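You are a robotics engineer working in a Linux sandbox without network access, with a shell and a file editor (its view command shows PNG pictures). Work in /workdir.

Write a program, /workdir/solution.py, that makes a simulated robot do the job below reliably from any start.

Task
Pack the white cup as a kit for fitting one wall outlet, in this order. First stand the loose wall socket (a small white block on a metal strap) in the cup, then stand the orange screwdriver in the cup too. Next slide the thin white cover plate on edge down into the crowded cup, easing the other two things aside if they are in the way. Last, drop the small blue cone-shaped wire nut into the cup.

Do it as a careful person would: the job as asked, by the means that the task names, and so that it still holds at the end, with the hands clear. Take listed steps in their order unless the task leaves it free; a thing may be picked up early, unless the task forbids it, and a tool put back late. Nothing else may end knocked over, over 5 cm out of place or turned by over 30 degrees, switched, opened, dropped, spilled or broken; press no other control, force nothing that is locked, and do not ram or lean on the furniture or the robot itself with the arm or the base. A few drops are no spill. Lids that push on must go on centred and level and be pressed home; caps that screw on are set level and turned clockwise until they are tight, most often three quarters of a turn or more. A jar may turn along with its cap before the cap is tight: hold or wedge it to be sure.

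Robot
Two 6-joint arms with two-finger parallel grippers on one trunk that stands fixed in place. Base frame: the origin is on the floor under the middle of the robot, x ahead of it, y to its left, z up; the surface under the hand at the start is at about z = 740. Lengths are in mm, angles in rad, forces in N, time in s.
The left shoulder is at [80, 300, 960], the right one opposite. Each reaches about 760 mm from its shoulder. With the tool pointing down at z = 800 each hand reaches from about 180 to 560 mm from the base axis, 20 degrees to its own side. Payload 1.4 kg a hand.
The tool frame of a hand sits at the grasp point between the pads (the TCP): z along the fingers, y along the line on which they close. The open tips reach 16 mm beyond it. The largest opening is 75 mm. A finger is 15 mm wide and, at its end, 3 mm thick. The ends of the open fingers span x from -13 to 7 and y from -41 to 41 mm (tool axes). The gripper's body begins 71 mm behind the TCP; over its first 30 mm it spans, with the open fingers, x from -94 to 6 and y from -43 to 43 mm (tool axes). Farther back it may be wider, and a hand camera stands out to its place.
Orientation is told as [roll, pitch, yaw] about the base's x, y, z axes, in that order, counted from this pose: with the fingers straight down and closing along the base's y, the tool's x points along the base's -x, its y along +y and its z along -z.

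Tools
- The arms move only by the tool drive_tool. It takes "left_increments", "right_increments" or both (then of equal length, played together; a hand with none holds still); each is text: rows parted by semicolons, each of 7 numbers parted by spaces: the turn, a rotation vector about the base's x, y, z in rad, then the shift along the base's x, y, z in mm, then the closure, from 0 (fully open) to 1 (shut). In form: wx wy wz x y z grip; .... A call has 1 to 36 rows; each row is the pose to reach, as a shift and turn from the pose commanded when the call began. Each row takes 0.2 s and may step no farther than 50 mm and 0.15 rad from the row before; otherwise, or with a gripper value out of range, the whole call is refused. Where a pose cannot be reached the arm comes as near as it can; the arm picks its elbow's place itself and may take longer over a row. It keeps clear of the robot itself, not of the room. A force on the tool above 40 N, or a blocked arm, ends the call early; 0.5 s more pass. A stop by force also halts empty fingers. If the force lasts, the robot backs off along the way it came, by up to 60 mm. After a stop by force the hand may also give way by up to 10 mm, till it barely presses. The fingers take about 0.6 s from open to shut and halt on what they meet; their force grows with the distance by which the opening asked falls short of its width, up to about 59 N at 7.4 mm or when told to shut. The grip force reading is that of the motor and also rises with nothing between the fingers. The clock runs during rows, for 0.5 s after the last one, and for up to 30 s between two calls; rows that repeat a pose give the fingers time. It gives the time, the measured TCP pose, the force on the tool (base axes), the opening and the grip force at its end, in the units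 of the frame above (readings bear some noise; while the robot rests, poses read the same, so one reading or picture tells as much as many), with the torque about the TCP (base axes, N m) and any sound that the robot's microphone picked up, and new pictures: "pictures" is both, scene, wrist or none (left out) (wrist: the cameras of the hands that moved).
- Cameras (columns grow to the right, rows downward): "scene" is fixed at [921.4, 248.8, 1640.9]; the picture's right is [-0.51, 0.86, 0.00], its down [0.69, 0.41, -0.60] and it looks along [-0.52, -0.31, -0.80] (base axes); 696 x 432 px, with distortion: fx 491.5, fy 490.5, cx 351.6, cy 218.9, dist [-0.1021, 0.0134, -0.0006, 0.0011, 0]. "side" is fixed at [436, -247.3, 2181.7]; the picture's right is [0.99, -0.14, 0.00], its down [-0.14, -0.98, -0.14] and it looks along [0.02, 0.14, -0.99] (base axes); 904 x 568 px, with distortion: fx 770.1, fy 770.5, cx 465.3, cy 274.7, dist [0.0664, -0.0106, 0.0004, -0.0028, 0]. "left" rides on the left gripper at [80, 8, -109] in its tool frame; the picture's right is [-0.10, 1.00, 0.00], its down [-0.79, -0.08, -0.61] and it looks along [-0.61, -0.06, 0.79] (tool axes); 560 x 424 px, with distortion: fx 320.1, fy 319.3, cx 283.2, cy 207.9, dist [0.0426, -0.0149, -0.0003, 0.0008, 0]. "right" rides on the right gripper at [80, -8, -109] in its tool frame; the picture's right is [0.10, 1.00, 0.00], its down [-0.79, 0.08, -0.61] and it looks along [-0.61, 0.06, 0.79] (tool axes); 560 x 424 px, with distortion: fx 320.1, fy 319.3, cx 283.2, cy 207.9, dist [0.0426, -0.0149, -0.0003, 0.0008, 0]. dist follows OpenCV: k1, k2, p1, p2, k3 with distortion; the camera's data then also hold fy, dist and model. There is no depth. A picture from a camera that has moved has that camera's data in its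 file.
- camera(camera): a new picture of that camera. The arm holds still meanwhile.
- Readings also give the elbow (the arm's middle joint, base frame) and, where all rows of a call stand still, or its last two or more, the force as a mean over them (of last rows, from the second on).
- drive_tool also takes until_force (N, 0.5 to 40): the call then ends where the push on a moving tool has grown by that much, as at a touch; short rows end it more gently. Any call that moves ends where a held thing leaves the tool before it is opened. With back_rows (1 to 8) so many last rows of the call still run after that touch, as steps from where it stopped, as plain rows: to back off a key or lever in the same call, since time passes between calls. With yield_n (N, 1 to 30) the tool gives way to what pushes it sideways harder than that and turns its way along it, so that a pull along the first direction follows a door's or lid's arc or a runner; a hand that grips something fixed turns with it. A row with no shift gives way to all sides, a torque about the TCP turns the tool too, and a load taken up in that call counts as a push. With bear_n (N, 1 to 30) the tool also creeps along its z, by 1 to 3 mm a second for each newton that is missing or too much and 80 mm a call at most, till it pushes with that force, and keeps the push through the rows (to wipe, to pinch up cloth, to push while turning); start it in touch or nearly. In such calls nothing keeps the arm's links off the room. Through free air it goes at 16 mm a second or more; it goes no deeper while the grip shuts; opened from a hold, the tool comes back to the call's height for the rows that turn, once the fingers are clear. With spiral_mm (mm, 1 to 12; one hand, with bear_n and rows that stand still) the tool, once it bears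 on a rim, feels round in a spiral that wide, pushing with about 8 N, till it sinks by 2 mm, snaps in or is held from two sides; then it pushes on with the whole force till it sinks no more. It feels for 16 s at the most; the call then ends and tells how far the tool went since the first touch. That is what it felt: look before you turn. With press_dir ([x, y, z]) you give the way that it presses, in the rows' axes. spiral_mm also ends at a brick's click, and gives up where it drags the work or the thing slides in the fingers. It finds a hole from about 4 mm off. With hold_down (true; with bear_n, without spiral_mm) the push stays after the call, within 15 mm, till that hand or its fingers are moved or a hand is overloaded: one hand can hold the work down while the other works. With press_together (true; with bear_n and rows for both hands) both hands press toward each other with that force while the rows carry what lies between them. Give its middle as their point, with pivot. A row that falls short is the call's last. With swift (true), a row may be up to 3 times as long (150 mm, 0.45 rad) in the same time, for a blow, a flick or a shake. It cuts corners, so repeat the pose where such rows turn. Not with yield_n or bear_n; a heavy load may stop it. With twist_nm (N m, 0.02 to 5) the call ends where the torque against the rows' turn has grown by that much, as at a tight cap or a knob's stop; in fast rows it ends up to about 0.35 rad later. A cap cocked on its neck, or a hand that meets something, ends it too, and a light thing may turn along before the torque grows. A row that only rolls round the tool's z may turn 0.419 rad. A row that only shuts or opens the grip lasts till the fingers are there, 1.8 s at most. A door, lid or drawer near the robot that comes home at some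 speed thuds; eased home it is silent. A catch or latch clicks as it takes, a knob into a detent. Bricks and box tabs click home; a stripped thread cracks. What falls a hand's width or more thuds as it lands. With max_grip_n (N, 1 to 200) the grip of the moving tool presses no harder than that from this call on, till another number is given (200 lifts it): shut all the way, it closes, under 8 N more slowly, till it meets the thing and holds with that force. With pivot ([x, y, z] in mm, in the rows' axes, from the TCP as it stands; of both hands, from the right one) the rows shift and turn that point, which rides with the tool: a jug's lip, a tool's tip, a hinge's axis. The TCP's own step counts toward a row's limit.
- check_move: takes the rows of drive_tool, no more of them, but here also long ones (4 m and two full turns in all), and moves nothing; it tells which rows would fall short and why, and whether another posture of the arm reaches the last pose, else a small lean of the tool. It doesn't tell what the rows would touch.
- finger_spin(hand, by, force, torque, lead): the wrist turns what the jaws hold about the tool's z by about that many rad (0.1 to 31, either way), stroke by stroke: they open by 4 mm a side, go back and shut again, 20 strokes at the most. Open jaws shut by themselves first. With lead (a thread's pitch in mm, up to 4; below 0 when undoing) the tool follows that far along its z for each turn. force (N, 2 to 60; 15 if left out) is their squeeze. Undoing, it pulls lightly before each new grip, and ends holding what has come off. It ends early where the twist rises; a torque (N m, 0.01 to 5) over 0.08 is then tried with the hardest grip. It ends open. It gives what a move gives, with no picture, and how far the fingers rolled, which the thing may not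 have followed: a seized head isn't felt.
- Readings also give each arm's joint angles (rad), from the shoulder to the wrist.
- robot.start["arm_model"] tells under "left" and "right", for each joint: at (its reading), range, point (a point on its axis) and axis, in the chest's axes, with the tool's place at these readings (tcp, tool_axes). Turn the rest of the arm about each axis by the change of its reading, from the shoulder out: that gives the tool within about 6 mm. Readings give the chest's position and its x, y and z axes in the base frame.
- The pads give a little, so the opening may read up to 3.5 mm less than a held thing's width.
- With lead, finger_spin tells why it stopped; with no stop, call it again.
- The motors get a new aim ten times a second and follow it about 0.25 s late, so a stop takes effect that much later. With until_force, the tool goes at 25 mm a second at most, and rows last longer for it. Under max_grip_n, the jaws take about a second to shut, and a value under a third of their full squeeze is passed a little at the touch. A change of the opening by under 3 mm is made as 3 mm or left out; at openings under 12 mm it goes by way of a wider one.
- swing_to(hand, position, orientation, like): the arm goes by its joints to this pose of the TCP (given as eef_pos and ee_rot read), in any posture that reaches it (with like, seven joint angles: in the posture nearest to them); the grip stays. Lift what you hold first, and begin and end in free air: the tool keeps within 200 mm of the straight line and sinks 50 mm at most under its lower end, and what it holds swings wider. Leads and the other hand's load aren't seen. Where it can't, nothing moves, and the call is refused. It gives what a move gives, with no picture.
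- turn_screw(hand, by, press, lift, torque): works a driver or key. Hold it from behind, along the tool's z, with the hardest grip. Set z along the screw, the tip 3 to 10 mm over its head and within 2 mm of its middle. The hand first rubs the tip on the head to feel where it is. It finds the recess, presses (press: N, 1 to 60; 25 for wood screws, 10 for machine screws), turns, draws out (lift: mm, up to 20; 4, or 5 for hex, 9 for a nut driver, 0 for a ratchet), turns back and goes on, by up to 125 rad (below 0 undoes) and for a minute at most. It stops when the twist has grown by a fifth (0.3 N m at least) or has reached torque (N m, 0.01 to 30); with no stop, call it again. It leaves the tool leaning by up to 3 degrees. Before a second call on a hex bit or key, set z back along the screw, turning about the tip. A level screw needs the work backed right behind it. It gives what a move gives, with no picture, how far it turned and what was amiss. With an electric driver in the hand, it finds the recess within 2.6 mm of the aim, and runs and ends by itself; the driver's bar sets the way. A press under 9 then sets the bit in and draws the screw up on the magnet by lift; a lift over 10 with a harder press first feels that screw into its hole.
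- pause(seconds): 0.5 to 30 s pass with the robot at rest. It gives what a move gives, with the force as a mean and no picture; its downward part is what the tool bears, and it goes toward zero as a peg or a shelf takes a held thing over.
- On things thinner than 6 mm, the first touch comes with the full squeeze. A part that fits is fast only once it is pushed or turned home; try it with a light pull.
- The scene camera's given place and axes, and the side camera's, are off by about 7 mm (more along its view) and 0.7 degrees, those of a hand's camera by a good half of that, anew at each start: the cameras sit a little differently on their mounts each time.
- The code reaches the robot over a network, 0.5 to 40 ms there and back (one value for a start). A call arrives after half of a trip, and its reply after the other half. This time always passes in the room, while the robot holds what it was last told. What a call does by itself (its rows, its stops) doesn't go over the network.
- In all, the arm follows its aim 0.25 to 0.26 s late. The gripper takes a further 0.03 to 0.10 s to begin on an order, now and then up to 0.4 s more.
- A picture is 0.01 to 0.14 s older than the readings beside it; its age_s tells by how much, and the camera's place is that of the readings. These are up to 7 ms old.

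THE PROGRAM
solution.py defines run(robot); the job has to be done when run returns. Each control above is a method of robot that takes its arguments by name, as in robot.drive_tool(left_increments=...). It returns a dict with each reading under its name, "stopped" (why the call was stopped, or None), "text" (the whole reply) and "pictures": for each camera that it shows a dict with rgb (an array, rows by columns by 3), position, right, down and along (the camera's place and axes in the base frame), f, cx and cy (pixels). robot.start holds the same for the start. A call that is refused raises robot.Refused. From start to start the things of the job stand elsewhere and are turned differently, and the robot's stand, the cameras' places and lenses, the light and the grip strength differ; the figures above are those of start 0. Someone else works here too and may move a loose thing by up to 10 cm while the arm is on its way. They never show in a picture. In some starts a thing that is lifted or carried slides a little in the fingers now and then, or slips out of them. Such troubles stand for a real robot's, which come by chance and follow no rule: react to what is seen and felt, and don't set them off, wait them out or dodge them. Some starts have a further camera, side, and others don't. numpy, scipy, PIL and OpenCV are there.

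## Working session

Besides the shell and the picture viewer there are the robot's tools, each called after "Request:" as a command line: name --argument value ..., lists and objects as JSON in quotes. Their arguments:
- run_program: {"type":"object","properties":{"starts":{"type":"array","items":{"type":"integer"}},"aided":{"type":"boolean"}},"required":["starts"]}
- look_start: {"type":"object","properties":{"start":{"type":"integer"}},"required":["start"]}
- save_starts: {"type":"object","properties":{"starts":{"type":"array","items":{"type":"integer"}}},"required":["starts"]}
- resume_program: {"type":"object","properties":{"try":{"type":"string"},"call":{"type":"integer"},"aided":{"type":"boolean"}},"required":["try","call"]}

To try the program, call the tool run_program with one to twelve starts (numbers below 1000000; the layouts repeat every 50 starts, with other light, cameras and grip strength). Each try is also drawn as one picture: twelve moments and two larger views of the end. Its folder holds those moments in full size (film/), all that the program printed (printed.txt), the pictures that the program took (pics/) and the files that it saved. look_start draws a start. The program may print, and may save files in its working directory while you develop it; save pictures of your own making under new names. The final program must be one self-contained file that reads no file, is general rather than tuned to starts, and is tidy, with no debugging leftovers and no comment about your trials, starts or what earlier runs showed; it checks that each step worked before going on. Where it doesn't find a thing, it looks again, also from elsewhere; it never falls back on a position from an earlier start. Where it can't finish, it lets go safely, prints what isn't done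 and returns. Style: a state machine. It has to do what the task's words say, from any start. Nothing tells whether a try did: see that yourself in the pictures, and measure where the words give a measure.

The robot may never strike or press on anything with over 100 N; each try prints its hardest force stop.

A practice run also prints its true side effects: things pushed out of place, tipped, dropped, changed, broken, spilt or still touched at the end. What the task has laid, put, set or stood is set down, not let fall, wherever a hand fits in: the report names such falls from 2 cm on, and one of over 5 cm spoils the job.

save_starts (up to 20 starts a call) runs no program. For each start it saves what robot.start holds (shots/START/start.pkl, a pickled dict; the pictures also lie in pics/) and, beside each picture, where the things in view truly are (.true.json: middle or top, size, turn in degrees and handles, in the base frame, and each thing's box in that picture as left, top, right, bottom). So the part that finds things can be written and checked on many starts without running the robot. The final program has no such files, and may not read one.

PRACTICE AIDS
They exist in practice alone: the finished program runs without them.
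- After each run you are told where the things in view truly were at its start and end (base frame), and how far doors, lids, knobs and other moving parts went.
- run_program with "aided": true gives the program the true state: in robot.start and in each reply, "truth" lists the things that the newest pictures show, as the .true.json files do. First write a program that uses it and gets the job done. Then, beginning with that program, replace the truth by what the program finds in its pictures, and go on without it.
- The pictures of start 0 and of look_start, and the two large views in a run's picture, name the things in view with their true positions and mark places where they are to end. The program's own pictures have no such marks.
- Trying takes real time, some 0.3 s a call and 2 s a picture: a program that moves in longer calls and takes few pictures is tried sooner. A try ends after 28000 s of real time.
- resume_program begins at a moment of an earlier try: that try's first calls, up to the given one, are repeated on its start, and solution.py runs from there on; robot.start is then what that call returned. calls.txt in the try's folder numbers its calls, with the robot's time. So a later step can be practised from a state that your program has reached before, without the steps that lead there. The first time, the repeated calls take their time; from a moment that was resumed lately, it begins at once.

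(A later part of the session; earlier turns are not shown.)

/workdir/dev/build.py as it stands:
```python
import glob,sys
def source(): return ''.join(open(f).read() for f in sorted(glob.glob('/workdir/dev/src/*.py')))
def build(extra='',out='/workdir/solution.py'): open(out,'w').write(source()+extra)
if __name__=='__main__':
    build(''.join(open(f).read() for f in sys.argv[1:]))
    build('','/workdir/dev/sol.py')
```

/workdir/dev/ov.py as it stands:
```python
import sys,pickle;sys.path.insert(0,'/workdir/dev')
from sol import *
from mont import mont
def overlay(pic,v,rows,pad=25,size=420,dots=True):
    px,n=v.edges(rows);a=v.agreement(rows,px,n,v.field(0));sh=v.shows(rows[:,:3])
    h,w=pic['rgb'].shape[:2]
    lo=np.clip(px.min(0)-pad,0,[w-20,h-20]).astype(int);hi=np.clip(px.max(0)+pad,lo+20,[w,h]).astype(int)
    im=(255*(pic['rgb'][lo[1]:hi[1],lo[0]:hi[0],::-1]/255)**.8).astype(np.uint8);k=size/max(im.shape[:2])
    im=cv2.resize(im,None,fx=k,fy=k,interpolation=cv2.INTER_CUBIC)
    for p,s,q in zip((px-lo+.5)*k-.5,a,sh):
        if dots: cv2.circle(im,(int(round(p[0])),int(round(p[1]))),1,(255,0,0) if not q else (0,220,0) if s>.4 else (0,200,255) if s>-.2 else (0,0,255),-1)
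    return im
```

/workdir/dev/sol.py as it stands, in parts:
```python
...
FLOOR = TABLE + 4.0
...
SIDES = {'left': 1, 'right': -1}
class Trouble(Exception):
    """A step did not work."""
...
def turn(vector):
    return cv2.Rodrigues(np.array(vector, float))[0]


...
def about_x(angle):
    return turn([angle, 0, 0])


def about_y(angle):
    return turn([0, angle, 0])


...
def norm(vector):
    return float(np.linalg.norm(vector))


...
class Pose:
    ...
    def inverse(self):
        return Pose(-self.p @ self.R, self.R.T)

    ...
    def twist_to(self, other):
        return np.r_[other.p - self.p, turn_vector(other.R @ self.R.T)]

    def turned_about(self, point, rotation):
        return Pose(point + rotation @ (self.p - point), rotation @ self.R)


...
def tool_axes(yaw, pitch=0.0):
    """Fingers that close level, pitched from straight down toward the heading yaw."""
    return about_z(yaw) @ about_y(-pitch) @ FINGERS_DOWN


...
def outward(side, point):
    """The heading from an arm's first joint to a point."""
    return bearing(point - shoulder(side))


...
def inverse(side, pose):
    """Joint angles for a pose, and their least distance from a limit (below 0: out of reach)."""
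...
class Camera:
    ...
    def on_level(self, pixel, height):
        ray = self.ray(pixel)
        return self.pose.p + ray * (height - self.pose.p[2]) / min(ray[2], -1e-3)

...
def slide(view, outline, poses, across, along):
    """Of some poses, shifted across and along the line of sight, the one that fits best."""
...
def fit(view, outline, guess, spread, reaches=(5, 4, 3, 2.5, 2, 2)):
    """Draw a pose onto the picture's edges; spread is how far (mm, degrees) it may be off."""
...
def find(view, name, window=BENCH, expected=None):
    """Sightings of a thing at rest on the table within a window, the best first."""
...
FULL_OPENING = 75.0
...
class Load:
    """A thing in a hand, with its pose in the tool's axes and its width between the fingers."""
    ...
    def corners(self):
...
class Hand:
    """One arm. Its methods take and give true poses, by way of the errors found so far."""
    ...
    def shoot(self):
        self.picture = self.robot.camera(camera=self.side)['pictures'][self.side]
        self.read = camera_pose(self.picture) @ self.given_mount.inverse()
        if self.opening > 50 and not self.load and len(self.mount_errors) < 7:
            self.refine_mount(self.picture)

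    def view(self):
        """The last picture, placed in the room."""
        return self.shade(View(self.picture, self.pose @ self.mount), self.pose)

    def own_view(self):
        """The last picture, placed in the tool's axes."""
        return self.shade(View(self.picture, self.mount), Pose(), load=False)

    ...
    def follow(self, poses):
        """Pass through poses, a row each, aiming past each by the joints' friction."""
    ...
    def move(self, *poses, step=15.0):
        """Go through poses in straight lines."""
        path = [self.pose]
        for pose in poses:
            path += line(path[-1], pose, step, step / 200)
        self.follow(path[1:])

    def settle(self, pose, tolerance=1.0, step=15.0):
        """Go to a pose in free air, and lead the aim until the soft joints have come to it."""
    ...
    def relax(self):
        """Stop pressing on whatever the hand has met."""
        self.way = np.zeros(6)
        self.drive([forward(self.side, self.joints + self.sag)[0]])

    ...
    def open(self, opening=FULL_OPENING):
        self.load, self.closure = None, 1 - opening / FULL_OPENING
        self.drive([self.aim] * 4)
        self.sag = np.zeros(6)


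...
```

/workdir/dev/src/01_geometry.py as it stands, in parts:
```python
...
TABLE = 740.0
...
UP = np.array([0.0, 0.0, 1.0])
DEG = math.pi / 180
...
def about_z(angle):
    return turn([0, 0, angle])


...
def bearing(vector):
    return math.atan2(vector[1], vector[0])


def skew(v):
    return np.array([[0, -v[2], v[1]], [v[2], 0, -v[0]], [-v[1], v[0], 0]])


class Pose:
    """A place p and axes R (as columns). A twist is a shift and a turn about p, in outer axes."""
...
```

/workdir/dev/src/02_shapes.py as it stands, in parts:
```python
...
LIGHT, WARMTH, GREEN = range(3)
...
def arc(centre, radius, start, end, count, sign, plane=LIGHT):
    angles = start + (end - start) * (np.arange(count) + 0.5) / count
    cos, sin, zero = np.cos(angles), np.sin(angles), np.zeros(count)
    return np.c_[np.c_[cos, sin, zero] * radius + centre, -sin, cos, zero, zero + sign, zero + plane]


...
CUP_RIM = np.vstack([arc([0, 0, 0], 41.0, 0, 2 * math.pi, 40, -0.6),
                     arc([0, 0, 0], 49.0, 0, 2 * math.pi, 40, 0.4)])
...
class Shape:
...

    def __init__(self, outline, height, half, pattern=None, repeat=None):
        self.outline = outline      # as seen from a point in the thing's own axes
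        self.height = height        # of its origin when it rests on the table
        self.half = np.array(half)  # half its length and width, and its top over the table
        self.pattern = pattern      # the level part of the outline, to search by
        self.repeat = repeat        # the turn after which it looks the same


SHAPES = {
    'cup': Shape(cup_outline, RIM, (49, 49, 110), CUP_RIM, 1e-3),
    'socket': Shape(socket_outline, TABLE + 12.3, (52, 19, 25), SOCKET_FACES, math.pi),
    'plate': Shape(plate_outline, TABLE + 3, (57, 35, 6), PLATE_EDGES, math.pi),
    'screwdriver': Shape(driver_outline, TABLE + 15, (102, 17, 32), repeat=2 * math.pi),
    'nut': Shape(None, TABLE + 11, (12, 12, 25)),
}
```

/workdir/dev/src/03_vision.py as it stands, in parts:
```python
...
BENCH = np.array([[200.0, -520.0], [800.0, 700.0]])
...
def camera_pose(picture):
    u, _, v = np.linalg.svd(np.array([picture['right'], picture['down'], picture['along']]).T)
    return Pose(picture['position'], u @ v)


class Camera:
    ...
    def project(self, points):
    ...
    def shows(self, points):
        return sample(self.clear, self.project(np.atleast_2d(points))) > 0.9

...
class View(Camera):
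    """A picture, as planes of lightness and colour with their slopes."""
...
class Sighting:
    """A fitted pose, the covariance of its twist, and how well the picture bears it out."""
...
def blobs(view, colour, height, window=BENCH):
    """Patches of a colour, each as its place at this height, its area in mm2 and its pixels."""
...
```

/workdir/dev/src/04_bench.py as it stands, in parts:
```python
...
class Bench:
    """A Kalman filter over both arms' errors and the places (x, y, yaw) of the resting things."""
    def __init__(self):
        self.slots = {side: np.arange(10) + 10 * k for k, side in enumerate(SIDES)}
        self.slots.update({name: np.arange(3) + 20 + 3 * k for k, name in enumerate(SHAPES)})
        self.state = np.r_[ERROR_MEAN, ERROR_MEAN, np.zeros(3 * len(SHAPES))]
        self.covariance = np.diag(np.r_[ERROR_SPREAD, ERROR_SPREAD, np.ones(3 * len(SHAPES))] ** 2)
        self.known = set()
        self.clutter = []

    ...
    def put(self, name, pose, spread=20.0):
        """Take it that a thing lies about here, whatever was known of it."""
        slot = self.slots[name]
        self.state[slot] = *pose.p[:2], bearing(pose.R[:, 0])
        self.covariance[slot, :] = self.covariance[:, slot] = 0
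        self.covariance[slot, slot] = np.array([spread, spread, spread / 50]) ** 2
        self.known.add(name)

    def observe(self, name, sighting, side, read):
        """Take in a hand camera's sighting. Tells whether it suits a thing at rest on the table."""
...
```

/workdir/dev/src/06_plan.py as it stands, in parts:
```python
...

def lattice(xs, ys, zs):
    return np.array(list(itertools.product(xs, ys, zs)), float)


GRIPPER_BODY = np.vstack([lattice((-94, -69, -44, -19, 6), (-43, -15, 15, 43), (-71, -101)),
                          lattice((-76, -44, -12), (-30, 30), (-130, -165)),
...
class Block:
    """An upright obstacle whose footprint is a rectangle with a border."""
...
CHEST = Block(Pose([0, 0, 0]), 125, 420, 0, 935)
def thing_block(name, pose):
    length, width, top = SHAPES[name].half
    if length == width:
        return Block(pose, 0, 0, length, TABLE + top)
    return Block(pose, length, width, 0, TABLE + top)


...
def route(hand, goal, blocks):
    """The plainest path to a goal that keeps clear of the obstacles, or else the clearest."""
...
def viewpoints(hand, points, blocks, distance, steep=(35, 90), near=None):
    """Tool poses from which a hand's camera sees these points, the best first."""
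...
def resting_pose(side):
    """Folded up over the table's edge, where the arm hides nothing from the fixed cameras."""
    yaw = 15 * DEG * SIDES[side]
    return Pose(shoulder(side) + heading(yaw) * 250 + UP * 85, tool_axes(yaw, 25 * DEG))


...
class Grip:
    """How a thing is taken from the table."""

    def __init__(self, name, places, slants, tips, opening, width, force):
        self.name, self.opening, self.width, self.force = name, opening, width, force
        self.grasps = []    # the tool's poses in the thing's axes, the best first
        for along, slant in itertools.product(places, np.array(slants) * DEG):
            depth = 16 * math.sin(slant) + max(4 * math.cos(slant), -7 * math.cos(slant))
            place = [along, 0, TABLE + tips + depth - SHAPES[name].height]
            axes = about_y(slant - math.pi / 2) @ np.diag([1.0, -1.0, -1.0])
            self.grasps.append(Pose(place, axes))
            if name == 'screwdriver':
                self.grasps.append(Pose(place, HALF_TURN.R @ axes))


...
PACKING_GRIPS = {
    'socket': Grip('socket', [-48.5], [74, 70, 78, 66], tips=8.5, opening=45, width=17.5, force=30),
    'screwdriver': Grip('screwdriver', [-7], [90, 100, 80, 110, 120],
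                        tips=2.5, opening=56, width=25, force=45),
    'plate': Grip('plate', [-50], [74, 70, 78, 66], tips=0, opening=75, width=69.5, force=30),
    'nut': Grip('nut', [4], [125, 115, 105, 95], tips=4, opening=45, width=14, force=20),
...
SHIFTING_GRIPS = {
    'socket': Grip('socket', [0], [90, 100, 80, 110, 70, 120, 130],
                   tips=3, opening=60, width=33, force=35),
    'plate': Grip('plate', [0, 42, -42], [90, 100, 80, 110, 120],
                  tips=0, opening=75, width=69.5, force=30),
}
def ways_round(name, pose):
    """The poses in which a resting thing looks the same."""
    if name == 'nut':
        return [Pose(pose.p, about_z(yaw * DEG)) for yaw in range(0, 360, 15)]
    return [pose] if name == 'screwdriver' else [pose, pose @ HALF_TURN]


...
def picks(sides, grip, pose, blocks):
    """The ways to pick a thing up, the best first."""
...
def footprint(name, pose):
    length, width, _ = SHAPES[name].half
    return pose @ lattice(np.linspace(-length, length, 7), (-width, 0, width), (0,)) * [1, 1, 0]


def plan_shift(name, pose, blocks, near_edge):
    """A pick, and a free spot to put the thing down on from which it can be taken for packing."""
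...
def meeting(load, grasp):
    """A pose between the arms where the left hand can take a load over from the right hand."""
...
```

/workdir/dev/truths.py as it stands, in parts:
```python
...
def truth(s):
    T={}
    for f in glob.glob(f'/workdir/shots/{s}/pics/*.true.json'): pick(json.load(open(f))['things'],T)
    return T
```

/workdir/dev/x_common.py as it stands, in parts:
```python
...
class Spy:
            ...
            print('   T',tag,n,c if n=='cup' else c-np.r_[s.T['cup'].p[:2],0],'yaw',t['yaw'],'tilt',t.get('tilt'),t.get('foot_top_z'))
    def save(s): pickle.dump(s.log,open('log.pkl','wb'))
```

View /workdir/dev/m1.png

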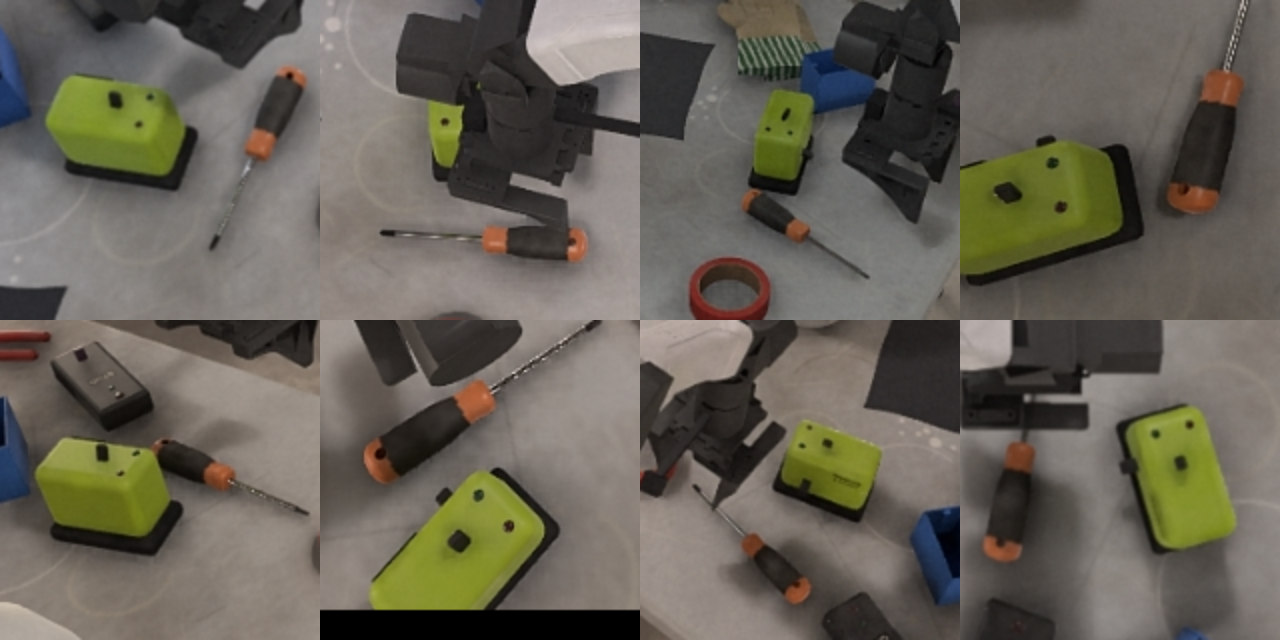

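```bash
cd /workdir/dev; python3 - <<'E'
p='src/03_vision.py';s=open(p).read()
s+='''

def fit_silhouette(view, pixels, corners, start, yaws):
    """The pose on the table at which a convex body best covers a patch of pixels."""
    patch = np.zeros(view.clear.shape, np.uint8)
    cv2.fillConvexPoly(patch, cv2.convexHull(pixels.astype(np.int32)), 1)
    patch, clear = patch[::2, ::2], view.clear[::2, ::2] > 0

    def pose(state):
        return Pose([state[0], state[1], TABLE], about_z(state[2]))

    def misfit(state):
        cover = np.zeros(patch.shape, np.uint8)
        hull = cv2.convexHull((view.project(pose(state) @ corners) * 4).astype(np.int32))
        cv2.fillConvexPoly(cover, hull, 1, shift=3)
        return ((cover != patch) & clear).sum() / patch.sum()

    def descend(state):
        for step in (16, 16, 8, 8, 8, 4, 4, 4, 2, 2, 1):
            moves = np.vstack([np.zeros(3), np.eye(3), -np.eye(3)]) * [step, step, step * DEG]
            state = min(state + moves, key=misfit)
        return state

    best = min((descend(np.r_[start[:2], yaw]) for yaw in yaws), key=misfit)
    return pose(best), misfit(best)


def find_clutter(view, name):
    """Where a thing stands that the hands must keep off, if the picture shows it well."""
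    kind = CLUTTER[name]
    patches = [blob for blob in blobs(view, kind.colour, TABLE + kind.corners[:, 2].mean(),
                                      BENCH - [[0, 0], [120, 0]]) if blob[1] > 1200]
    if patches:
        place, _, pixels = max(patches, key=lambda blob: blob[1])
        pose, misfit = fit_silhouette(view, pixels, kind.corners, place, kind.yaws)
        if misfit < 0.6 and view.shows(pose @ kind.corners).mean() > 0.55:
            return Sighting(pose, None, 1 - misfit, 1.0)
    return None
'''
open(p,'w').write(s)
p='src/02_shapes.py';s=open(p).read()
s+='''

class Clutter:
    """A thing to keep off: its colour, the corners of what has that colour, and its bulk."""

    def __init__(self, colour, corners, yaws, bulk):
        self.colour, self.corners, self.yaws = colour, corners, yaws
        self.bulk = bulk            # parts, as half length, half width, border and height


CLUTTER = {
    'laser level': Clutter('green', np.vstack([lattice((-53, 53), (-30, 30), (12,)),
                                               lattice((-48, 48), (-26, 26), (93,))]),
                           np.arange(0, 180, 45) * DEG,
                           [(47, 24, 6, 96), (30, 30, 9, 60), (54, 29, 6, 14), (8, 0, 14, 108)]),
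    'tape': Clutter('red', np.vstack([arc(UP * z, 50, 0, 2 * math.pi, 16, 0)[:, :3]
                                      for z in (0, 30)]), (0,), [(0, 0, 51, 31)]),
}
'''
open(p,'w').write(s)
p='src/06_plan.py';s=open(p).read()
f='''def lattice(xs, ys, zs):
    return np.array(list(itertools.product(xs, ys, zs)), float)


'''
s=s.replace(f,'').replace("tips=2.5, opening=56","tips=2.5, opening=48");open(p,'w').write(s)
p='src/01_geometry.py';s=open(p).read()
s=s.replace('def skew(v)',f+'def skew(v)');open(p,'w').write(s)
E
python3 build.py; cat > t_cl.py <<'E'
from ov import *
from truths import truth
import time,sol
V=[]
for s in range(0,40,2):
    st=pickle.load(open(f'/workdir/shots/{s}/start.pkl','rb'));T=truth(s);pic=st['pictures']['scene'];V.append((View(pic,camera_pose(pic)),T))
for name,key in(('laser level','laser'),('tape','tape')):
    t=time.time();R=[(find_clutter(v,name),T) for v,T in V];print(name,(time.time()-t)/20)
    print([None if S is None else (*np.round(S.pose.p-T[key][0])[:2].astype(int).tolist(),int((np.degrees(bearing(S.pose.R[:,0])-T[key][1])+90)%180-90),round(float(S.score),2)) for S,T in R])
for a,b,c,d in((53,30,48,26),(56,32,48,26),(53,30,44,23),(56,32,44,23),(56,30,48,22),(50,28,48,26)):
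    CLUTTER['laser level'].corners=np.vstack([lattice((-a,a),(-b,b),(12,)),lattice((-c,c),(-d,d),(93,))])
    print(a,b,c,d,np.median([S.score for v,T in V for S in[find_clutter(v,'laser level')] if S]))
E
python3 t_cl.py
```

```text
laser level 0.05004738569259644
[(13, 2, -4, 0.88), (-3, -3, -4, 0.89), (2, -10, 16, 0.8), (-4, 14, -5, 0.84), None, (23, -22, 11, 0.84), (-8, -22, -7, 0.86), (8, -35, -2, 0.88), (-6, -16, -12, 0.84), (-13, 7, 1, 0.97), (-18, -9, -6, 0.88), (1, -1, -7, 0.88), (-4, -13, -3, 0.94), (2, -10, -7, 0.9), (5, 28, -4, 0.8), None, (-16, 11, -1, 0.95), (-13, 1, -2, 0.89), (-10, -7, -6, 0.85), (-7, 5, -1, 0.93)]
tape 0.015787971019744874
[(13, 3, -90, 0.84), (-7, -1, 68, 0.92), (-10, -11, 75, 0.8), (-8, 3, -70, 0.91), (14, 16, -90, 0.83), (24, -27, -74, 0.7), (-12, -16, -90, 0.75), (6, -23, 82, 0.84), (-10, -20, -82, 0.77), (-17, 7, 86, 0.9), (-16, -9, 89, 0.89), (7, 1, 86, 0.9), (-4, -8, -84, 0.95), (-2, -4, -89, 0.88), (3, 10, 89, 0.76), (-6, -1, 70, 0.93), (-15, 14, 78, 0.41), (-19, 5, -83, 0.92), None, (-6, 5, 82, 0.84)]
53 30 48 26 0.8774783649088718
56 32 48 26 0.8392568965844582
53 30 44 23 0.9090358875913187
56 32 44 23 0.8789020981773806
56 30 48 22 0.8822574260988467
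50 28 48 26 0.9141439987403063
```

```bash
cd /workdir/dev; python3 - <<'E'
p='src/02_shapes.py';s=open(p).read()
s=s.replace("lattice((-53, 53), (-30, 30), (12,))","lattice((-51, 51), (-29, 29), (12,))").replace("lattice((-48, 48), (-26, 26), (93,))","lattice((-45, 45), (-24, 24), (93,))")
s=s.replace('''    def __init__(self, outline, height, half, pattern=None, repeat=None):
''','''    def __init__(self, outline, height, half, proof, pattern=None, repeat=None):
''').replace('''        self.pattern = pattern ''','''        self.proof = proof          # the least score of a sighting that is believed
        self.pattern = pattern ''')
s=s.replace("(49, 49, 110), CUP_RIM","(49, 49, 110), 0.45, CUP_RIM").replace("(52, 19, 25), SOCKET","(52, 19, 25), 0.58, SOCKET").replace("(57, 35, 6), PLATE","(57, 35, 6), 0.56, PLATE").replace("(102, 17, 32), repeat","(102, 17, 32), 0.55, repeat").replace("(12, 12, 25))","(12, 12, 25), 0.4)")
open(p,'w').write(s)
p='src/04_bench.py';s=open(p).read()
s=s.replace("self.clutter = []","self.clutter = {}");open(p,'w').write(s)
p='src/06_plan.py';s=open(p).read()
s=s.replace('''    'screwdriver': Grip('screwdriver', [-7], [90, 100, 80, 110, 120],
                        tips=2.5, opening=48, width=25, force=45),
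''','''    'screwdriver': Grip('screwdriver', [-60], [82], tips=2.5, opening=56, width=32, force=45),
''')
s=s.replace('''    'plate': Grip('plate', [0, 42''','''    'screwdriver': Grip('screwdriver', [-7], [90, 100, 80, 110, 120],
                        tips=2.5, opening=48, width=25, force=45, either_way=True),
    'plate': Grip('plate', [0, 42''')
s=s.replace("tips, opening, width, force):","tips, opening, width, force, either_way=False):").replace("            if name == 'screwdriver':\n                self.grasps","            if either_way:\n                self.grasps")
open(p,'w').write(s)
E
cat > src/07_job.py <<'E'


# ----------------------------------------------------------------------------------------- job

ORDER = ('socket', 'screwdriver', 'plate', 'nut')
MAX_SETBACKS = 14
LIFT = UP * 70

# Places in the cup: x away from the left shoulder, y to the left, z over the cup's floor.
STANDING = np.array([[0.0, 0, -1], [0, -1, 0], [-1, 0, 0]])
FOOT = {'socket': [52, 0, 7.2], 'screwdriver': [102, 0, 0], 'plate': [57, 0, 0]}
HOVER = {'socket': (2, 0, 124), 'screwdriver': (-8, 10, 124), 'plate': (-7, 0, 124)}


class Job:
    """The state machine. Each state is a method that returns the next state."""

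    def __init__(self, robot):
        self.robot, self.bench = robot, Bench()
        self.hands = {side: Hand(robot, side, self.bench) for side in SIDES}
        self.left, self.right = self.hands['left'], self.hands['right']
        self.todo = list(ORDER)
        self.setbacks = 0
        self.hints = {}             # where the fixed cameras last showed each thing, best first
        self.near_edge = BENCH[1, 0]    # the table reaches at least this far toward the robot
        self.facing = 0.0           # the heading of the cup's x
        self.pick = self.spot = None

    def run(self):
        state = self.begin
        while state:
            try:
                state = state()
            except (Trouble, self.robot.Refused) as trouble:
                print('Setback:', trouble)
                self.setbacks += 1
                state = self.recover if self.setbacks <= MAX_SETBACKS else None

    @property
    def name(self):
        return self.todo[0]

    # --- getting about

    def blocks(self, but=None):
        """The obstacles, leaving one thing out."""
        blocks = [CHEST] + [thing_block(name, self.bench.pose(name))
                            for name in self.bench.known if name != but]
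        for name, pose in self.bench.clutter.items():
            blocks += [Block(pose, *part[:3], TABLE + part[3]) for part in CLUTTER[name].bulk]
        if 'screwdriver' not in self.todo:
            blocks.append(Block(Pose(self.cup_frame() @ [26, 8, 0]), 0, 0, 24, FLOOR + 206))
        return blocks

    def travel(self, hand, goal, blocks=()):
        hand.follow(route(hand, goal, self.blocks() + list(blocks)))

    def rest(self, hand, blocks=()):
        if norm(hand.pose.p - resting_pose(hand.side).p) > 25:
            self.travel(hand, resting_pose(hand.side), blocks)

    def alone(self, hand):
        """Clear the other arm out of a hand's way."""
        self.rest(self.right if hand is self.left else self.left)
        return hand

    # --- finding things

    def survey(self):
        """Look at the whole bench with the fixed cameras."""
        held = [hand.load.name for hand in self.hands.values() if hand.load]
        sightings = {name: [] for name in ['cup'] + self.todo if name not in held}
        for hand in self.hands.values():
            self.rest(hand)
        for camera in sorted(set(self.robot.start['pictures']) - set(SIDES)):
            picture = self.robot.camera(camera=camera)['pictures'][camera]
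            view = View(picture, camera_pose(picture))
            for name, found in sightings.items():
                for seen in find(view, name):
                    place = view.on_level(view.project(seen.pose.p), SHAPES[name].height)
                    found.append((seen.score, Pose(place, seen.pose.R)))
            for name in set(CLUTTER) - set(self.bench.clutter):
                self.note_clutter(view, name)
        for name, found in sightings.items():
            self.hints[name] = []
            for score, pose in sorted(found, key=lambda item: -item[0]):
                if score > SHAPES[name].proof - 0.08 and all(norm(pose.p - other.p) > 60
                                                             for other in self.hints[name]):
                    self.hints[name].append(pose)
            if self.hints[name] and (name not in self.bench.known
                                     or norm(self.hints[name][0].p - self.bench.pose(name).p) > 45):
                self.bench.put(name, self.hints[name][0])

    def note_clutter(self, view, name):
        seen = find_clutter(view, name)
        if seen:
            self.bench.clutter[name] = seen.pose

    def sight(self, hand, view, name, radius):
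        """Find a thing in a hand's picture, within a radius of where it is thought to be."""
        expected = self.bench.pose(name)
        window = np.array([expected.p[:2] - radius, expected.p[:2] + radius])
        for seen in find(view, name, window, expected)[:2]:
            if seen.score > SHAPES[name].proof and self.bench.observe(name, seen, hand.side, hand.read):
                if name != 'cup':
                    self.near_edge = min(self.near_edge,
                                         footprint(name, self.bench.pose(name))[:, 0].min())
                return True
        return False

    def look(self, hand, name, radius=140):
        """Take a picture and find a thing in it, and also whatever else it shows well."""
        hand.shoot()
        if not self.sight(hand, hand.view(), name, radius):
            return False
        view = hand.view()
        for other in sorted(self.bench.known - {name}):
            if view.shows(self.extent(other)).mean() > 0.85:
                self.sight(hand, view, other, 40)
        for other in CLUTTER:
            self.note_clutter(view, other)
        return True

    def extent(self, name, border=0):
        """Points that a picture should show of a thing."""
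        length, width, _ = SHAPES[name].half + border
        points = lattice((-length, 0, length), (-width, 0, width), (0,))
        if name == 'cup':
            points = np.vstack([CUP_RIM[40::4, :3], lattice((-30, 30), (-30, 30), (-60,))])
        return self.bench.pose(name) @ points

    def visit(self, hand, name, near=None):
        """Look for a thing where it is thought to be, from up to two places."""
        steep = (28, 60) if name == 'cup' else (40, 90)
        tried = []
        for pose in viewpoints(hand, self.extent(name, 35), self.blocks(), 225, steep, near):
            if all(norm(pose.p - other.p) > 70 for other in tried):
                self.travel(hand, pose)
                if self.look(hand, name):
                    return True
                tried.append(pose)
            if len(tried) == 2:
                break
        return False

    def looker(self, name):
        far_right = self.bench.pose(name).p[1] < (0 if name == 'screwdriver' else -130)
        return self.alone(self.right if far_right and name != 'cup' else self.left)

    def seek(self, name, near=None):
        """Get a close sighting: where the thing was, where the fixed cameras hint, or anywhere."""
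        if name in self.bench.known and self.visit(self.looker(name), name, near):
            return
        self.survey()
        for hint in self.hints[name][:3]:
            self.bench.put(name, hint)
            if self.visit(self.looker(name), name, near):
                return
        self.bench.known.discard(name)
        raise Trouble(f'the {name} was not found')

    def check_load(self, hand):
        """Find how a load lies in the hand."""
        load = hand.load
        if load.name == 'nut':
            return
        hand.shoot()
        view = hand.own_view()

        def outline(eye):
            rows = SHAPES[load.name].outline(eye).copy()
            rows[rows[:, 7] == LIGHT, 6] *= 0.3
            return rows

        guess = slide(view, outline, [load.pose.turned_about(np.zeros(3), about_y(angle * DEG))
                                      for angle in (0, -5, 5)], 5, 5)
        seen = fit(view, outline, guess, (4, 2, 4, 2, 6, 2))
        self.trace('load', hand, seen)
        if seen.score > 0.42:
            load.pose = seen.pose

    def trace(self, *args):
        pass

    # --- states: fetching

    def begin(self):
        self.survey()
        for name in self.bench.known - {'cup'}:
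            self.near_edge = min(self.near_edge,
                                 footprint(name, self.bench.pose(name))[:, 0].min() + 20)
        self.seek('cup')
        return self.locate

    def locate(self):
        self.seek(self.name)
        return self.choose

    def choose(self):
        """Take the thing for packing if the left hand can; else hand it over or shift it first."""
        name = self.name
        pose, blocks = self.bench.pose(name), self.blocks(but=name)
        options = [(pick.worth + 0.4, pick, None)
                   for pick in picks(['left'], PACKING_GRIPS[name], pose, blocks)[:1]]
        if name == 'screwdriver':
            options += [(pick.worth + 0.3, pick, None)
                        for pick in picks(['right'], SHIFTING_GRIPS[name], pose, blocks)[:1]]
        if name in SHIFTING_GRIPS and not any(worth > 0.95 for worth, _, _ in options):
            options.append(plan_shift(name, pose, blocks, self.near_edge))
        worth, self.pick, self.spot = max(options, key=lambda option: option[0],
                                          default=(0, None, None))
        self.trace('choose', worth)
        if not self.pick:
            raise Trouble(f'no hand can get at the {name}')
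        return self.approach

    def thing(self):
        """The thing's pose as last seen, turned the way round that the pick has it."""
        return min(ways_round(self.name, self.bench.pose(self.name)),
                   key=lambda pose: norm(self.pick.thing.twist_to(pose)[3:]))

    def approach(self):
        """Bring the open fingers over the thing, making sure that it is still there."""
        hand, name = self.alone(self.hands[self.pick.side]), self.name
        hand.closure = 1 - self.pick.grip.opening / FULL_OPENING
        self.travel(hand, self.thing() @ self.pick.grasp + LIFT)
        if not self.look(hand, name):
            raise Trouble(f'the {name} is not where it was')
        moved = self.pick.thing.twist_to(self.thing())
        if norm(moved[:3]) > 12 or norm(moved[3:]) > 8 * DEG:
            return self.choose
        hand.settle(self.thing() @ self.pick.grasp + UP * 32, 2.5)
        self.look(hand, name, 20)
        return self.grasp

    def grasp(self):
        hand, name, grip = self.hands[self.pick.side], self.name, self.pick.grip
        thing = self.thing()
        tool = thing @ self.pick.grasp
        hand.settle(tool + UP * (9 if name == 'plate' else 18), 0.9, step=8)
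        if name == 'plate':
            hand.move(tool - UP * 3, step=3)
            hand.relax()
        else:
            hand.settle(tool, 1.5, step=5)
        self.trace('at grasp', hand, tool)
        hand.grip(grip.force)
        self.trace('gripped', hand)
        if not -4.5 < hand.opening - grip.width < 4.5:
            hand.open(grip.opening)
            hand.move(tool + LIFT)
            raise Trouble(f'the fingers did not close on the {name} as they should')
        held = hand.pose.inverse() @ thing
        held.p[1] = 0
        hand.load = Load(name, held, hand.opening)
        self.bench.known.discard(name)
        hand.move(tool + UP * 25, tool + LIFT)
        self.check_load(hand)
        if self.spot:
            return self.shift
        return self.carry if hand is self.left else self.hand_over

    def shift(self):
        """Put the thing down again, where the left hand can take it for packing."""
        hand, name = self.hands[self.pick.side], self.name
        self.travel(hand, self.spot @ hand.load.pose.inverse() + LIFT)
        self.check_load(hand)
        tool = self.spot @ hand.load.pose.inverse()
        hand.settle(tool + UP * 14, 2.0)
        hand.move(tool - UP * 3, step=4)
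        hand.relax()
        self.trace('shifted', hand, tool)
        hand.open(self.pick.grip.opening)
        self.bench.put(name, self.spot, 6.0)
        hand.move(tool + UP * 20, tool + LIFT)
        return self.choose

    def hand_over(self):
        """Pass the screwdriver from the right hand to the left, which takes it from behind."""
        left, right, grip = self.left, self.right, PACKING_GRIPS['screwdriver']
        grasp = Pose(R=about_x(math.pi)) @ Pose(grip.grasps[0].p * [1, 0, 0], grip.grasps[0].R)
        back = Pose([0, 0, -70])
        thing = meeting(right.load, grasp)
        self.travel(right, thing @ right.load.pose.inverse())
        self.check_load(right)
        thing = right.pose @ right.load.pose
        other = [Block(Pose(thing.p - [0, 100, 0]), 110, 100, 15, 1200)]
        left.closure = 0.0
        self.travel(left, thing @ grasp @ back, other)
        left.shoot()
        view = left.view()
        seen = fit(view, driver_outline, slide(view, driver_outline, [thing], 16, 16),
                   (8, 8, 8, 3, 3, 3))
        self.trace('meet', left, seen, thing)
        if seen.score > 0.4:
            thing = seen.pose
        left.settle(thing @ grasp @ Pose([0, 0, -25]), 2.0)
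        left.settle(thing @ grasp, 1.5, step=8)
        left.grip(grip.force)
        self.trace('gripped', left)
        if not -4.5 < left.opening - grip.width < 4.5:
            left.open()
            left.move(left.pose @ back)
            raise Trouble('the left hand missed the screwdriver')
        left.load = Load('screwdriver', grip.grasps[0].inverse() @ Pose(grip.grasps[0].p * [0, 0, 1]),
                         left.opening)
        right.open(60)
        right.move(right.pose @ back)
        self.rest(right, [Block(Pose(thing.p + [0, 100, 0]), 110, 100, 15, 1200)])
        self.check_load(left)
        return self.carry

    # --- states: packing

    def cup_frame(self):
        return Pose([*self.bench.pose('cup').p[:2], FLOOR], about_z(self.facing))

    def standing(self, foot, lean=(0, 0)):
        """The left tool's pose that stands its load on a place in the cup, leaning by degrees."""
        load = self.left.load
        if load.name == 'nut':
            axes = tool_axes(self.facing, 62 * DEG)
            return Pose(self.cup_frame() @ foot - axes @ load.pose.p, axes)
        axes = turn(np.array([-lean[1], lean[0], 0]) * DEG) @ STANDING
        return (self.cup_frame() @ Pose(foot, axes) @ Pose(FOOT[load.name]).inverse()
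                @ load.pose.inverse())

    def carry(self):
        """Find the cup anew, and bring the load over it."""
        hand, name = self.left, self.name
        place = HOVER.get(name, (-30, 0, 145))
        if name == ORDER[0]:
            self.facing = outward('left', self.bench.pose('cup').p)
        self.seek('cup', near=self.standing(place))
        if name == ORDER[0]:
            self.facing = outward('left', self.bench.pose('cup').p)
        self.travel(hand, self.standing(place))
        self.check_load(hand)
        hand.settle(self.standing(place), 1.5)
        self.trace('hover', hand)
        return {'socket': self.stand_socket, 'screwdriver': self.stand_screwdriver,
                'plate': self.slide_plate, 'nut': self.drop_nut}[name]

    def height(self):
        """How far the foot of the left hand's load is over the cup's floor."""
        load = self.left.load
        return (self.left.pose @ load.pose @ FOOT[load.name])[2] - FLOOR

    def let_go(self, opening, *way_out):
        """Open the left hand, and leave by shifts given as (back along the fingers, up)."""
        hand = self.left
        self.trace('down', hand)
        hand.relax()
        hand.open(opening)
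        pose = hand.pose
        hand.move(*(pose @ Pose([0, 0, -back]) + UP * up for back, up in way_out), step=10)
        return self.inspect

    def stand_socket(self):
        """Stand the socket with its back against the far wall."""
        hand = self.left
        hand.move(self.standing((4, 0, 80), (1, 0)), step=12)
        hand.settle(self.standing((7, 0, 18), (2, 0)), 1.5, step=10)
        hand.move(self.standing((12, 0, 8), (3, 0)), self.standing((12, 0, -3), (3, 0)), step=4)
        return self.let_go(30, (10, 22), (60, 50))

    def stand_screwdriver(self):
        """Stand the screwdriver's tip beside the socket, and lean its handle on the far wall."""
        hand = self.left
        hand.settle(self.standing((-8, 14, 22)), 1.5, step=12)
        hand.move(self.standing((-4, 27, 14), (0, -2)), self.standing((7, 31, 10), (4, -5)),
                  self.standing((7, 31, -3), (5.5, -5.5)), step=4)
        return self.let_go(FULL_OPENING, (40, 0), (80, 10))

    def slide_plate(self):
        """Slide the plate down across the middle, easing aside what is in its way."""
        hand = self.left
        hand.settle(self.standing((-7, 0, 112)), 1.0)
        for a, h in ((-6, 70), (-4, 35), (-3, 15), (-2, 4)):
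            hand.move(self.standing((a, 0, h)), step=7)
            self.trace('h%d' % h, hand)
        return self.let_go(FULL_OPENING, (20, 4), (70, 25))

    def drop_nut(self):
        self.left.settle(self.standing((-27, 0, 113)), 1.5, step=8)
        return self.let_go(34, (15, 15), (70, 30))

    def inspect(self):
        """Look into the cup."""
        hand = self.left
        self.todo.pop(0)
        hand.closure = 0.0
        self.travel(hand, next(viewpoints(hand, self.extent('cup'), self.blocks(), 200, (50, 90))))
        self.look(hand, 'cup', 40)
        self.trace('inspect', hand)
        return self.locate if self.todo else self.finish

    def recover(self):
        return None

    def finish(self):
        for hand in self.hands.values():
            self.rest(hand)
        return None


def run(robot):
    Job(robot).run()
E
cat > x3.py <<'E'

class TJob(Job):
    def run(s):
        spy=s.robot
        for k in [k for k in dir(Job) if k in 'begin locate choose approach grasp shift hand_over carry stand_socket stand_screwdriver slide_plate drop_nut inspect recover finish survey'.split()]:
            def w(f=getattr(s,k),k=k):
                print('%3d %5.0fs %s %s'%(len(spy.log),spy.last['clock'],k,s.todo[0] if s.todo else ''));spy.snap(s,k);return f()
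            setattr(s,k,w)
        o=s.bench.observe
        def obs(name,seen,side,read):
            pre=seen.pose.p-s.bench.pose(name).p;ok=o(name,seen,side,read)
            print('      #%d see %s %.2f/%.2f'%(len(spy.log)-1,name,seen.score,seen.share),'' if ok else 'REJECTED','pre',pre,'err',(s.bench.pose(name).p-spy.T[name].p)[:2] if name in spy.T else '');return ok
        s.bench.observe=obs
        Job.run(s)
    def sight(s,hand,view,name,radius):
        ok=Job.sight(s,hand,view,name,radius)
        if not ok:
            e=s.bench.pose(name);print('      #%d MISS'%(len(s.robot.log)-1),name,radius,['%.2f'%x.score for x in find(view,name,np.array([e.p[:2]-radius,e.p[:2]+radius]),e)[:2]])
        return ok
    def incup(s,*names):
        spy=s.robot
        if not spy.raw: return ''
        spy.camera(camera='side' if 'side' in spy.start['pictures'] else 'scene');C=Pose([*spy.T['cup'].p[:2],FLOOR],about_z(s.facing));out='cup err %s'%(s.bench.pose('cup').p-spy.T['cup'].p)[:2]
        for n in names:
            t=spy.raw[n];out+=' | %s %s tilt %s z %s'%(n[:3],C.inverse()@np.array(t['centre']),t.get('tilt'),t.get('foot_top_z'))
        return out
    def trace(s,tag,*a):
        spy=s.robot;n='      #%d '%(len(spy.log)-1)+tag
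        if tag=='load':
            t=a[0].load.pose.twist_to(a[1].pose);print(n,'%.2f/%.2f'%(a[1].score,a[1].share),t[:3],np.degrees(t[3:]))
        elif tag=='meet':
            t=a[2].twist_to(a[1].pose);print(n,'%.2f/%.2f'%(a[1].score,a[1].share),t[:3],np.degrees(t[3:]))
        elif tag=='choose': print(n,'%.2f'%a[0],s.pick and (s.pick.side,s.pick.grasp.p.round(),round(math.degrees(math.acos(s.pick.grasp.R[0,2])))),s.spot and s.spot.p)
        elif tag in('at grasp','shifted'): print(n,'off',a[1].R.T@(a[0].pose.p-a[1].p),'z %.1f'%(a[0].pose.p-a[1].p)[2],spy.last[a[0].side+'_ft_force'])
        elif tag=='gripped': print(n,a[0].opening,spy.last[a[0].side+'_finger_force'])
        elif tag=='inspect': print(n,s.incup(*[m for m in ORDER if m not in s.todo]))
        else:
            h=a[0];L=h.load;C=s.cup_frame().inverse()@h.pose@L.pose
            print(n,'foot',C@FOOT.get(L.name,[0,0,0]),'mid',C.p,s.incup(L.name))
def run(robot):
    spy=Spy(robot)
    try: TJob(spy).run()
    finally: spy.save()
E
python3 - <<'E'
p='/workdir/dev/x_common.py';s=open(p).read()
if 'def snap' not in s:
    s=s.replace("    def save(s):","    def snap(s,job,k): pass\n    def save(s):");open(p,'w').write(s)
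E
cd ..; python3 dev/build.py dev/x_common.py dev/x3.py; python3 -c "import solution"
```

```text
(no output)
```

Request:
run_program --starts '[22]' --aided true

```text
start 22: the program ran to its end; ended at 167 s after 107 calls; force stops 0; side effects: none; picture: runs/009_start22/film.png
truly, at the start (base frame, mm): unfitted wall receptacle middle [363.0, 234.0, 752.0], turned -97.0 degrees; wash cup top [530.0, 104.0, 744.0], turned -5.0 degrees; cross screwdriver middle [399.0, -299.0, 755.0], turned 137.0 degrees; outlet cover plate middle [420.0, 133.0, 743.0], turned -2.0 degrees; wire nut middle [545.0, 185.0, 752.0], turned -107.0 degrees; laser level switch middle [574.0, -389.0, 841.0], turned to -0.0 degrees (shut 0.0, open 44.0); laser level middle [580.0, -400.0, 787.0], turned -75.0 degrees; flagging tape middle [460.0, -94.0, 755.0], turned -90.0 degrees; brush cup middle [530.0, 104.0, 795.0], turned -5.0 degrees; wire nut middle [654.0, 374.0, 755.0], turned -97.0 degrees; stud finder middle [420.0, -580.0, 756.0], turned 70.0 degrees; wire nut middle [682.0, 342.0, 755.0], turned -87.0 degrees; stud finder switch middle [405.0, -620.0, 778.0], turned to -0.0 degrees (shut 0.0, open 44.0); wire nut middle [654.0, 469.0, 755.0], turned -180.0 degrees; wire nut middle [710.0, 311.0, 755.0], turned -171.0 degrees; wire nut middle [682.0, 438.0, 755.0], turned -175.0 degrees
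truly, at the end (base frame, mm): unfitted wall receptacle middle [550.0, 95.0, 796.0], turned -113.0 degrees; cross screwdriver middle [553.0, 116.0, 845.0], turned 99.0 degrees; outlet cover plate middle [410.0, 130.0, 743.0], turned 0.0 degrees; wire nut middle [545.0, 185.0, 752.0], turned -107.0 degrees; brush cup middle [530.0, 103.0, 795.0], turned -5.0 degrees; flagging tape middle [460.0, -94.0, 755.0], turned -90.0 degrees; wire nut middle [654.0, 374.0, 755.0], turned -97.0 degrees; wire nut middle [682.0, 342.0, 755.0], turned -87.0 degrees; laser level switch middle [574.0, -389.0, 841.0], turned to -0.0 degrees (shut 0.0, open 44.0); pendulum lock middle [539.0, -390.0, 787.0], turned to -0.0 degrees (shut 0.0, open 44.0); wire nut middle [710.0, 311.0, 755.0], turned -171.0 degrees; stud finder middle [420.0, -580.0, 756.0], turned 70.0 degrees; stud finder switch middle [405.0, -620.0, 778.0], turned to -0.0 degrees (shut 0.0, open 44.0); laser level middle [580.0, -400.0, 787.0], turned -75.0 degrees; wire nut middle [738.0, 342.0, 755.0], turned 7.0 degrees; parts tray middle [710.0, 390.0, 754.0], turned -90.0 degrees
truly, parts that move: laser level switch turns from 0 (shut) to 44 (open) degrees: -0 at the start, -0 to -0 on the way, -0 at the end; stud finder switch turns from 0 (shut) to 44 (open) degrees: -0 at the start, -0 to -0 on the way, -0 at the end; pendulum lock turns from 0 (shut) to 44 (open) degrees: -0 at the start, -0 to -0 on the way, -0 at the end; voltage pen switch turns from 0 (shut) to 44 (open) degrees: -0 at the start, -0 to -0 on the way, -0 at the end
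  pre [-2.7 -1.1  1. ] err [ 0.1 -2.3]
      #35 inspect cup err [ 0.1 -2.3] | soc [21.5  0.4 52. ] tilt 87 z [743.0, 848.0]
 37    58s locate screwdriver
      #39 MISS screwdriver 140 ['0.54', '0.41']
      #41 see screwdriver 0.74/0.96  pre [ -3.  -16.3  16.1] err [ 1.  -3.7]
      #41 MISS nut 40 []
 42    69s choose screwdriver
      #41 choose 1.29 ('right', array([-7.,  0.,  4.]), 90) None
 42    69s approach screwdriver
      #43 see screwdriver 0.76/0.87  pre [ 6.3  3.3 -5.2] err [ 7.3 -1. ]
      #45 see screwdriver 0.80/0.87  pre [ 1.1 -0.7 -3.3] err [6.8 0.2]
 46    74s grasp screwdriver
      #55 at grasp off [-1.   2.  -1.4] z 1.4 [3.2, -1.7, 6.7]
      #56 gripped 26.2 41.9
      #58 load 0.62/0.22 [-2.6 -0.4  3.8] [-0.  -5.8  0.1]
 59    87s hand_over screwdriver
      #60 load 0.32/0.30 [-0.9  4.7  0.1] [-0.1  6.5  0.6]
      #62 meet 0.52/0.73 [  2.4   9.2 -10.5] [ 3.1 -1.3  3. ]
      #69 gripped 32.1 44.8
      #73 load 0.69/0.48 [-0.8  2.3 12.6] [-0.7 -7.7  2.6]
 74   118s carry screwdriver
      #75 see cup 0.77/0.94  pre [0.6 2.2 0.5] err [ 1.8 -1.3]
      #77 load 0.80/0.49 [ 0.1 -1.7  5.7] [ 0.4 -3.2 -1.2]
      #81 hover foot [ -7.5   9.6 125. ] mid [ -7.7   9.6 227. ] cup err [ 1.8 -1.3] | scr [-10.2   8.7 224. ] tilt 88 z [865.0, 1070.0]
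 83   130s stand_screwdriver screwdriver
      #84 down foot [10.6 30.5  3. ] mid [ 19.1  20.6 104.2] cup err [ 1.8 -1.3] | scr [ 16.2  20.9 101. ] tilt 93 z [741.0, 949.0]
 89   140s inspect screwdriver
      #90 see cup 0.56/1.00  pre [-0.5 -0.3  0.5] err [ 2.  -1.6]
      #90 see nut 0.88/1.00  pre [-4.1 -1.   0. ] err [ 1.7 -1.9]
      #90 inspect cup err [ 2.  -1.5] | soc [21.5  0.4 52. ] tilt 86 z [743.0, 848.0] | scr [ 16.2  20.9 101. ] tilt 94 z [741.0, 949.0]
 92   144s locate plate
      #93 see plate 0.92/0.89  pre [ 1.1 -1.2 -1.1] err [1.3 0.1]
      #93 see nut 0.88/1.00  pre [-4.9  2.2  0. ] err [ 0.3 -1. ]
 94   147s choose plate
      #93 choose 1.37 ('left', array([-50.,   0.,  13.]), 74) None
 94   147s approach plate
      #95 see plate 0.94/0.84  pre [ 1.   0.3 -1.9] err [1.6 0.2]
      #95 see nut 0.87/1.00  pre [-0.3  1.9  0. ] err [ 0.3 -0.5]
      #97 see plate 0.94/0.76  pre [-0.1 -0.4 -2. ] err [1.5 0. ]
      #97 see nut 0.86/1.00  pre [-1.3  0.1  0. ] err [ 0.  -0.4]
 98   152s grasp plate
      #104 at grasp off [ 4.6 -2.6 -6.7] z 7.7 [-0.5, 0.2, -0.7]
      #105 gripped 0.0 22.4
Setback: the fingers did not close on the plate as they should
108   167s recover plate
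```

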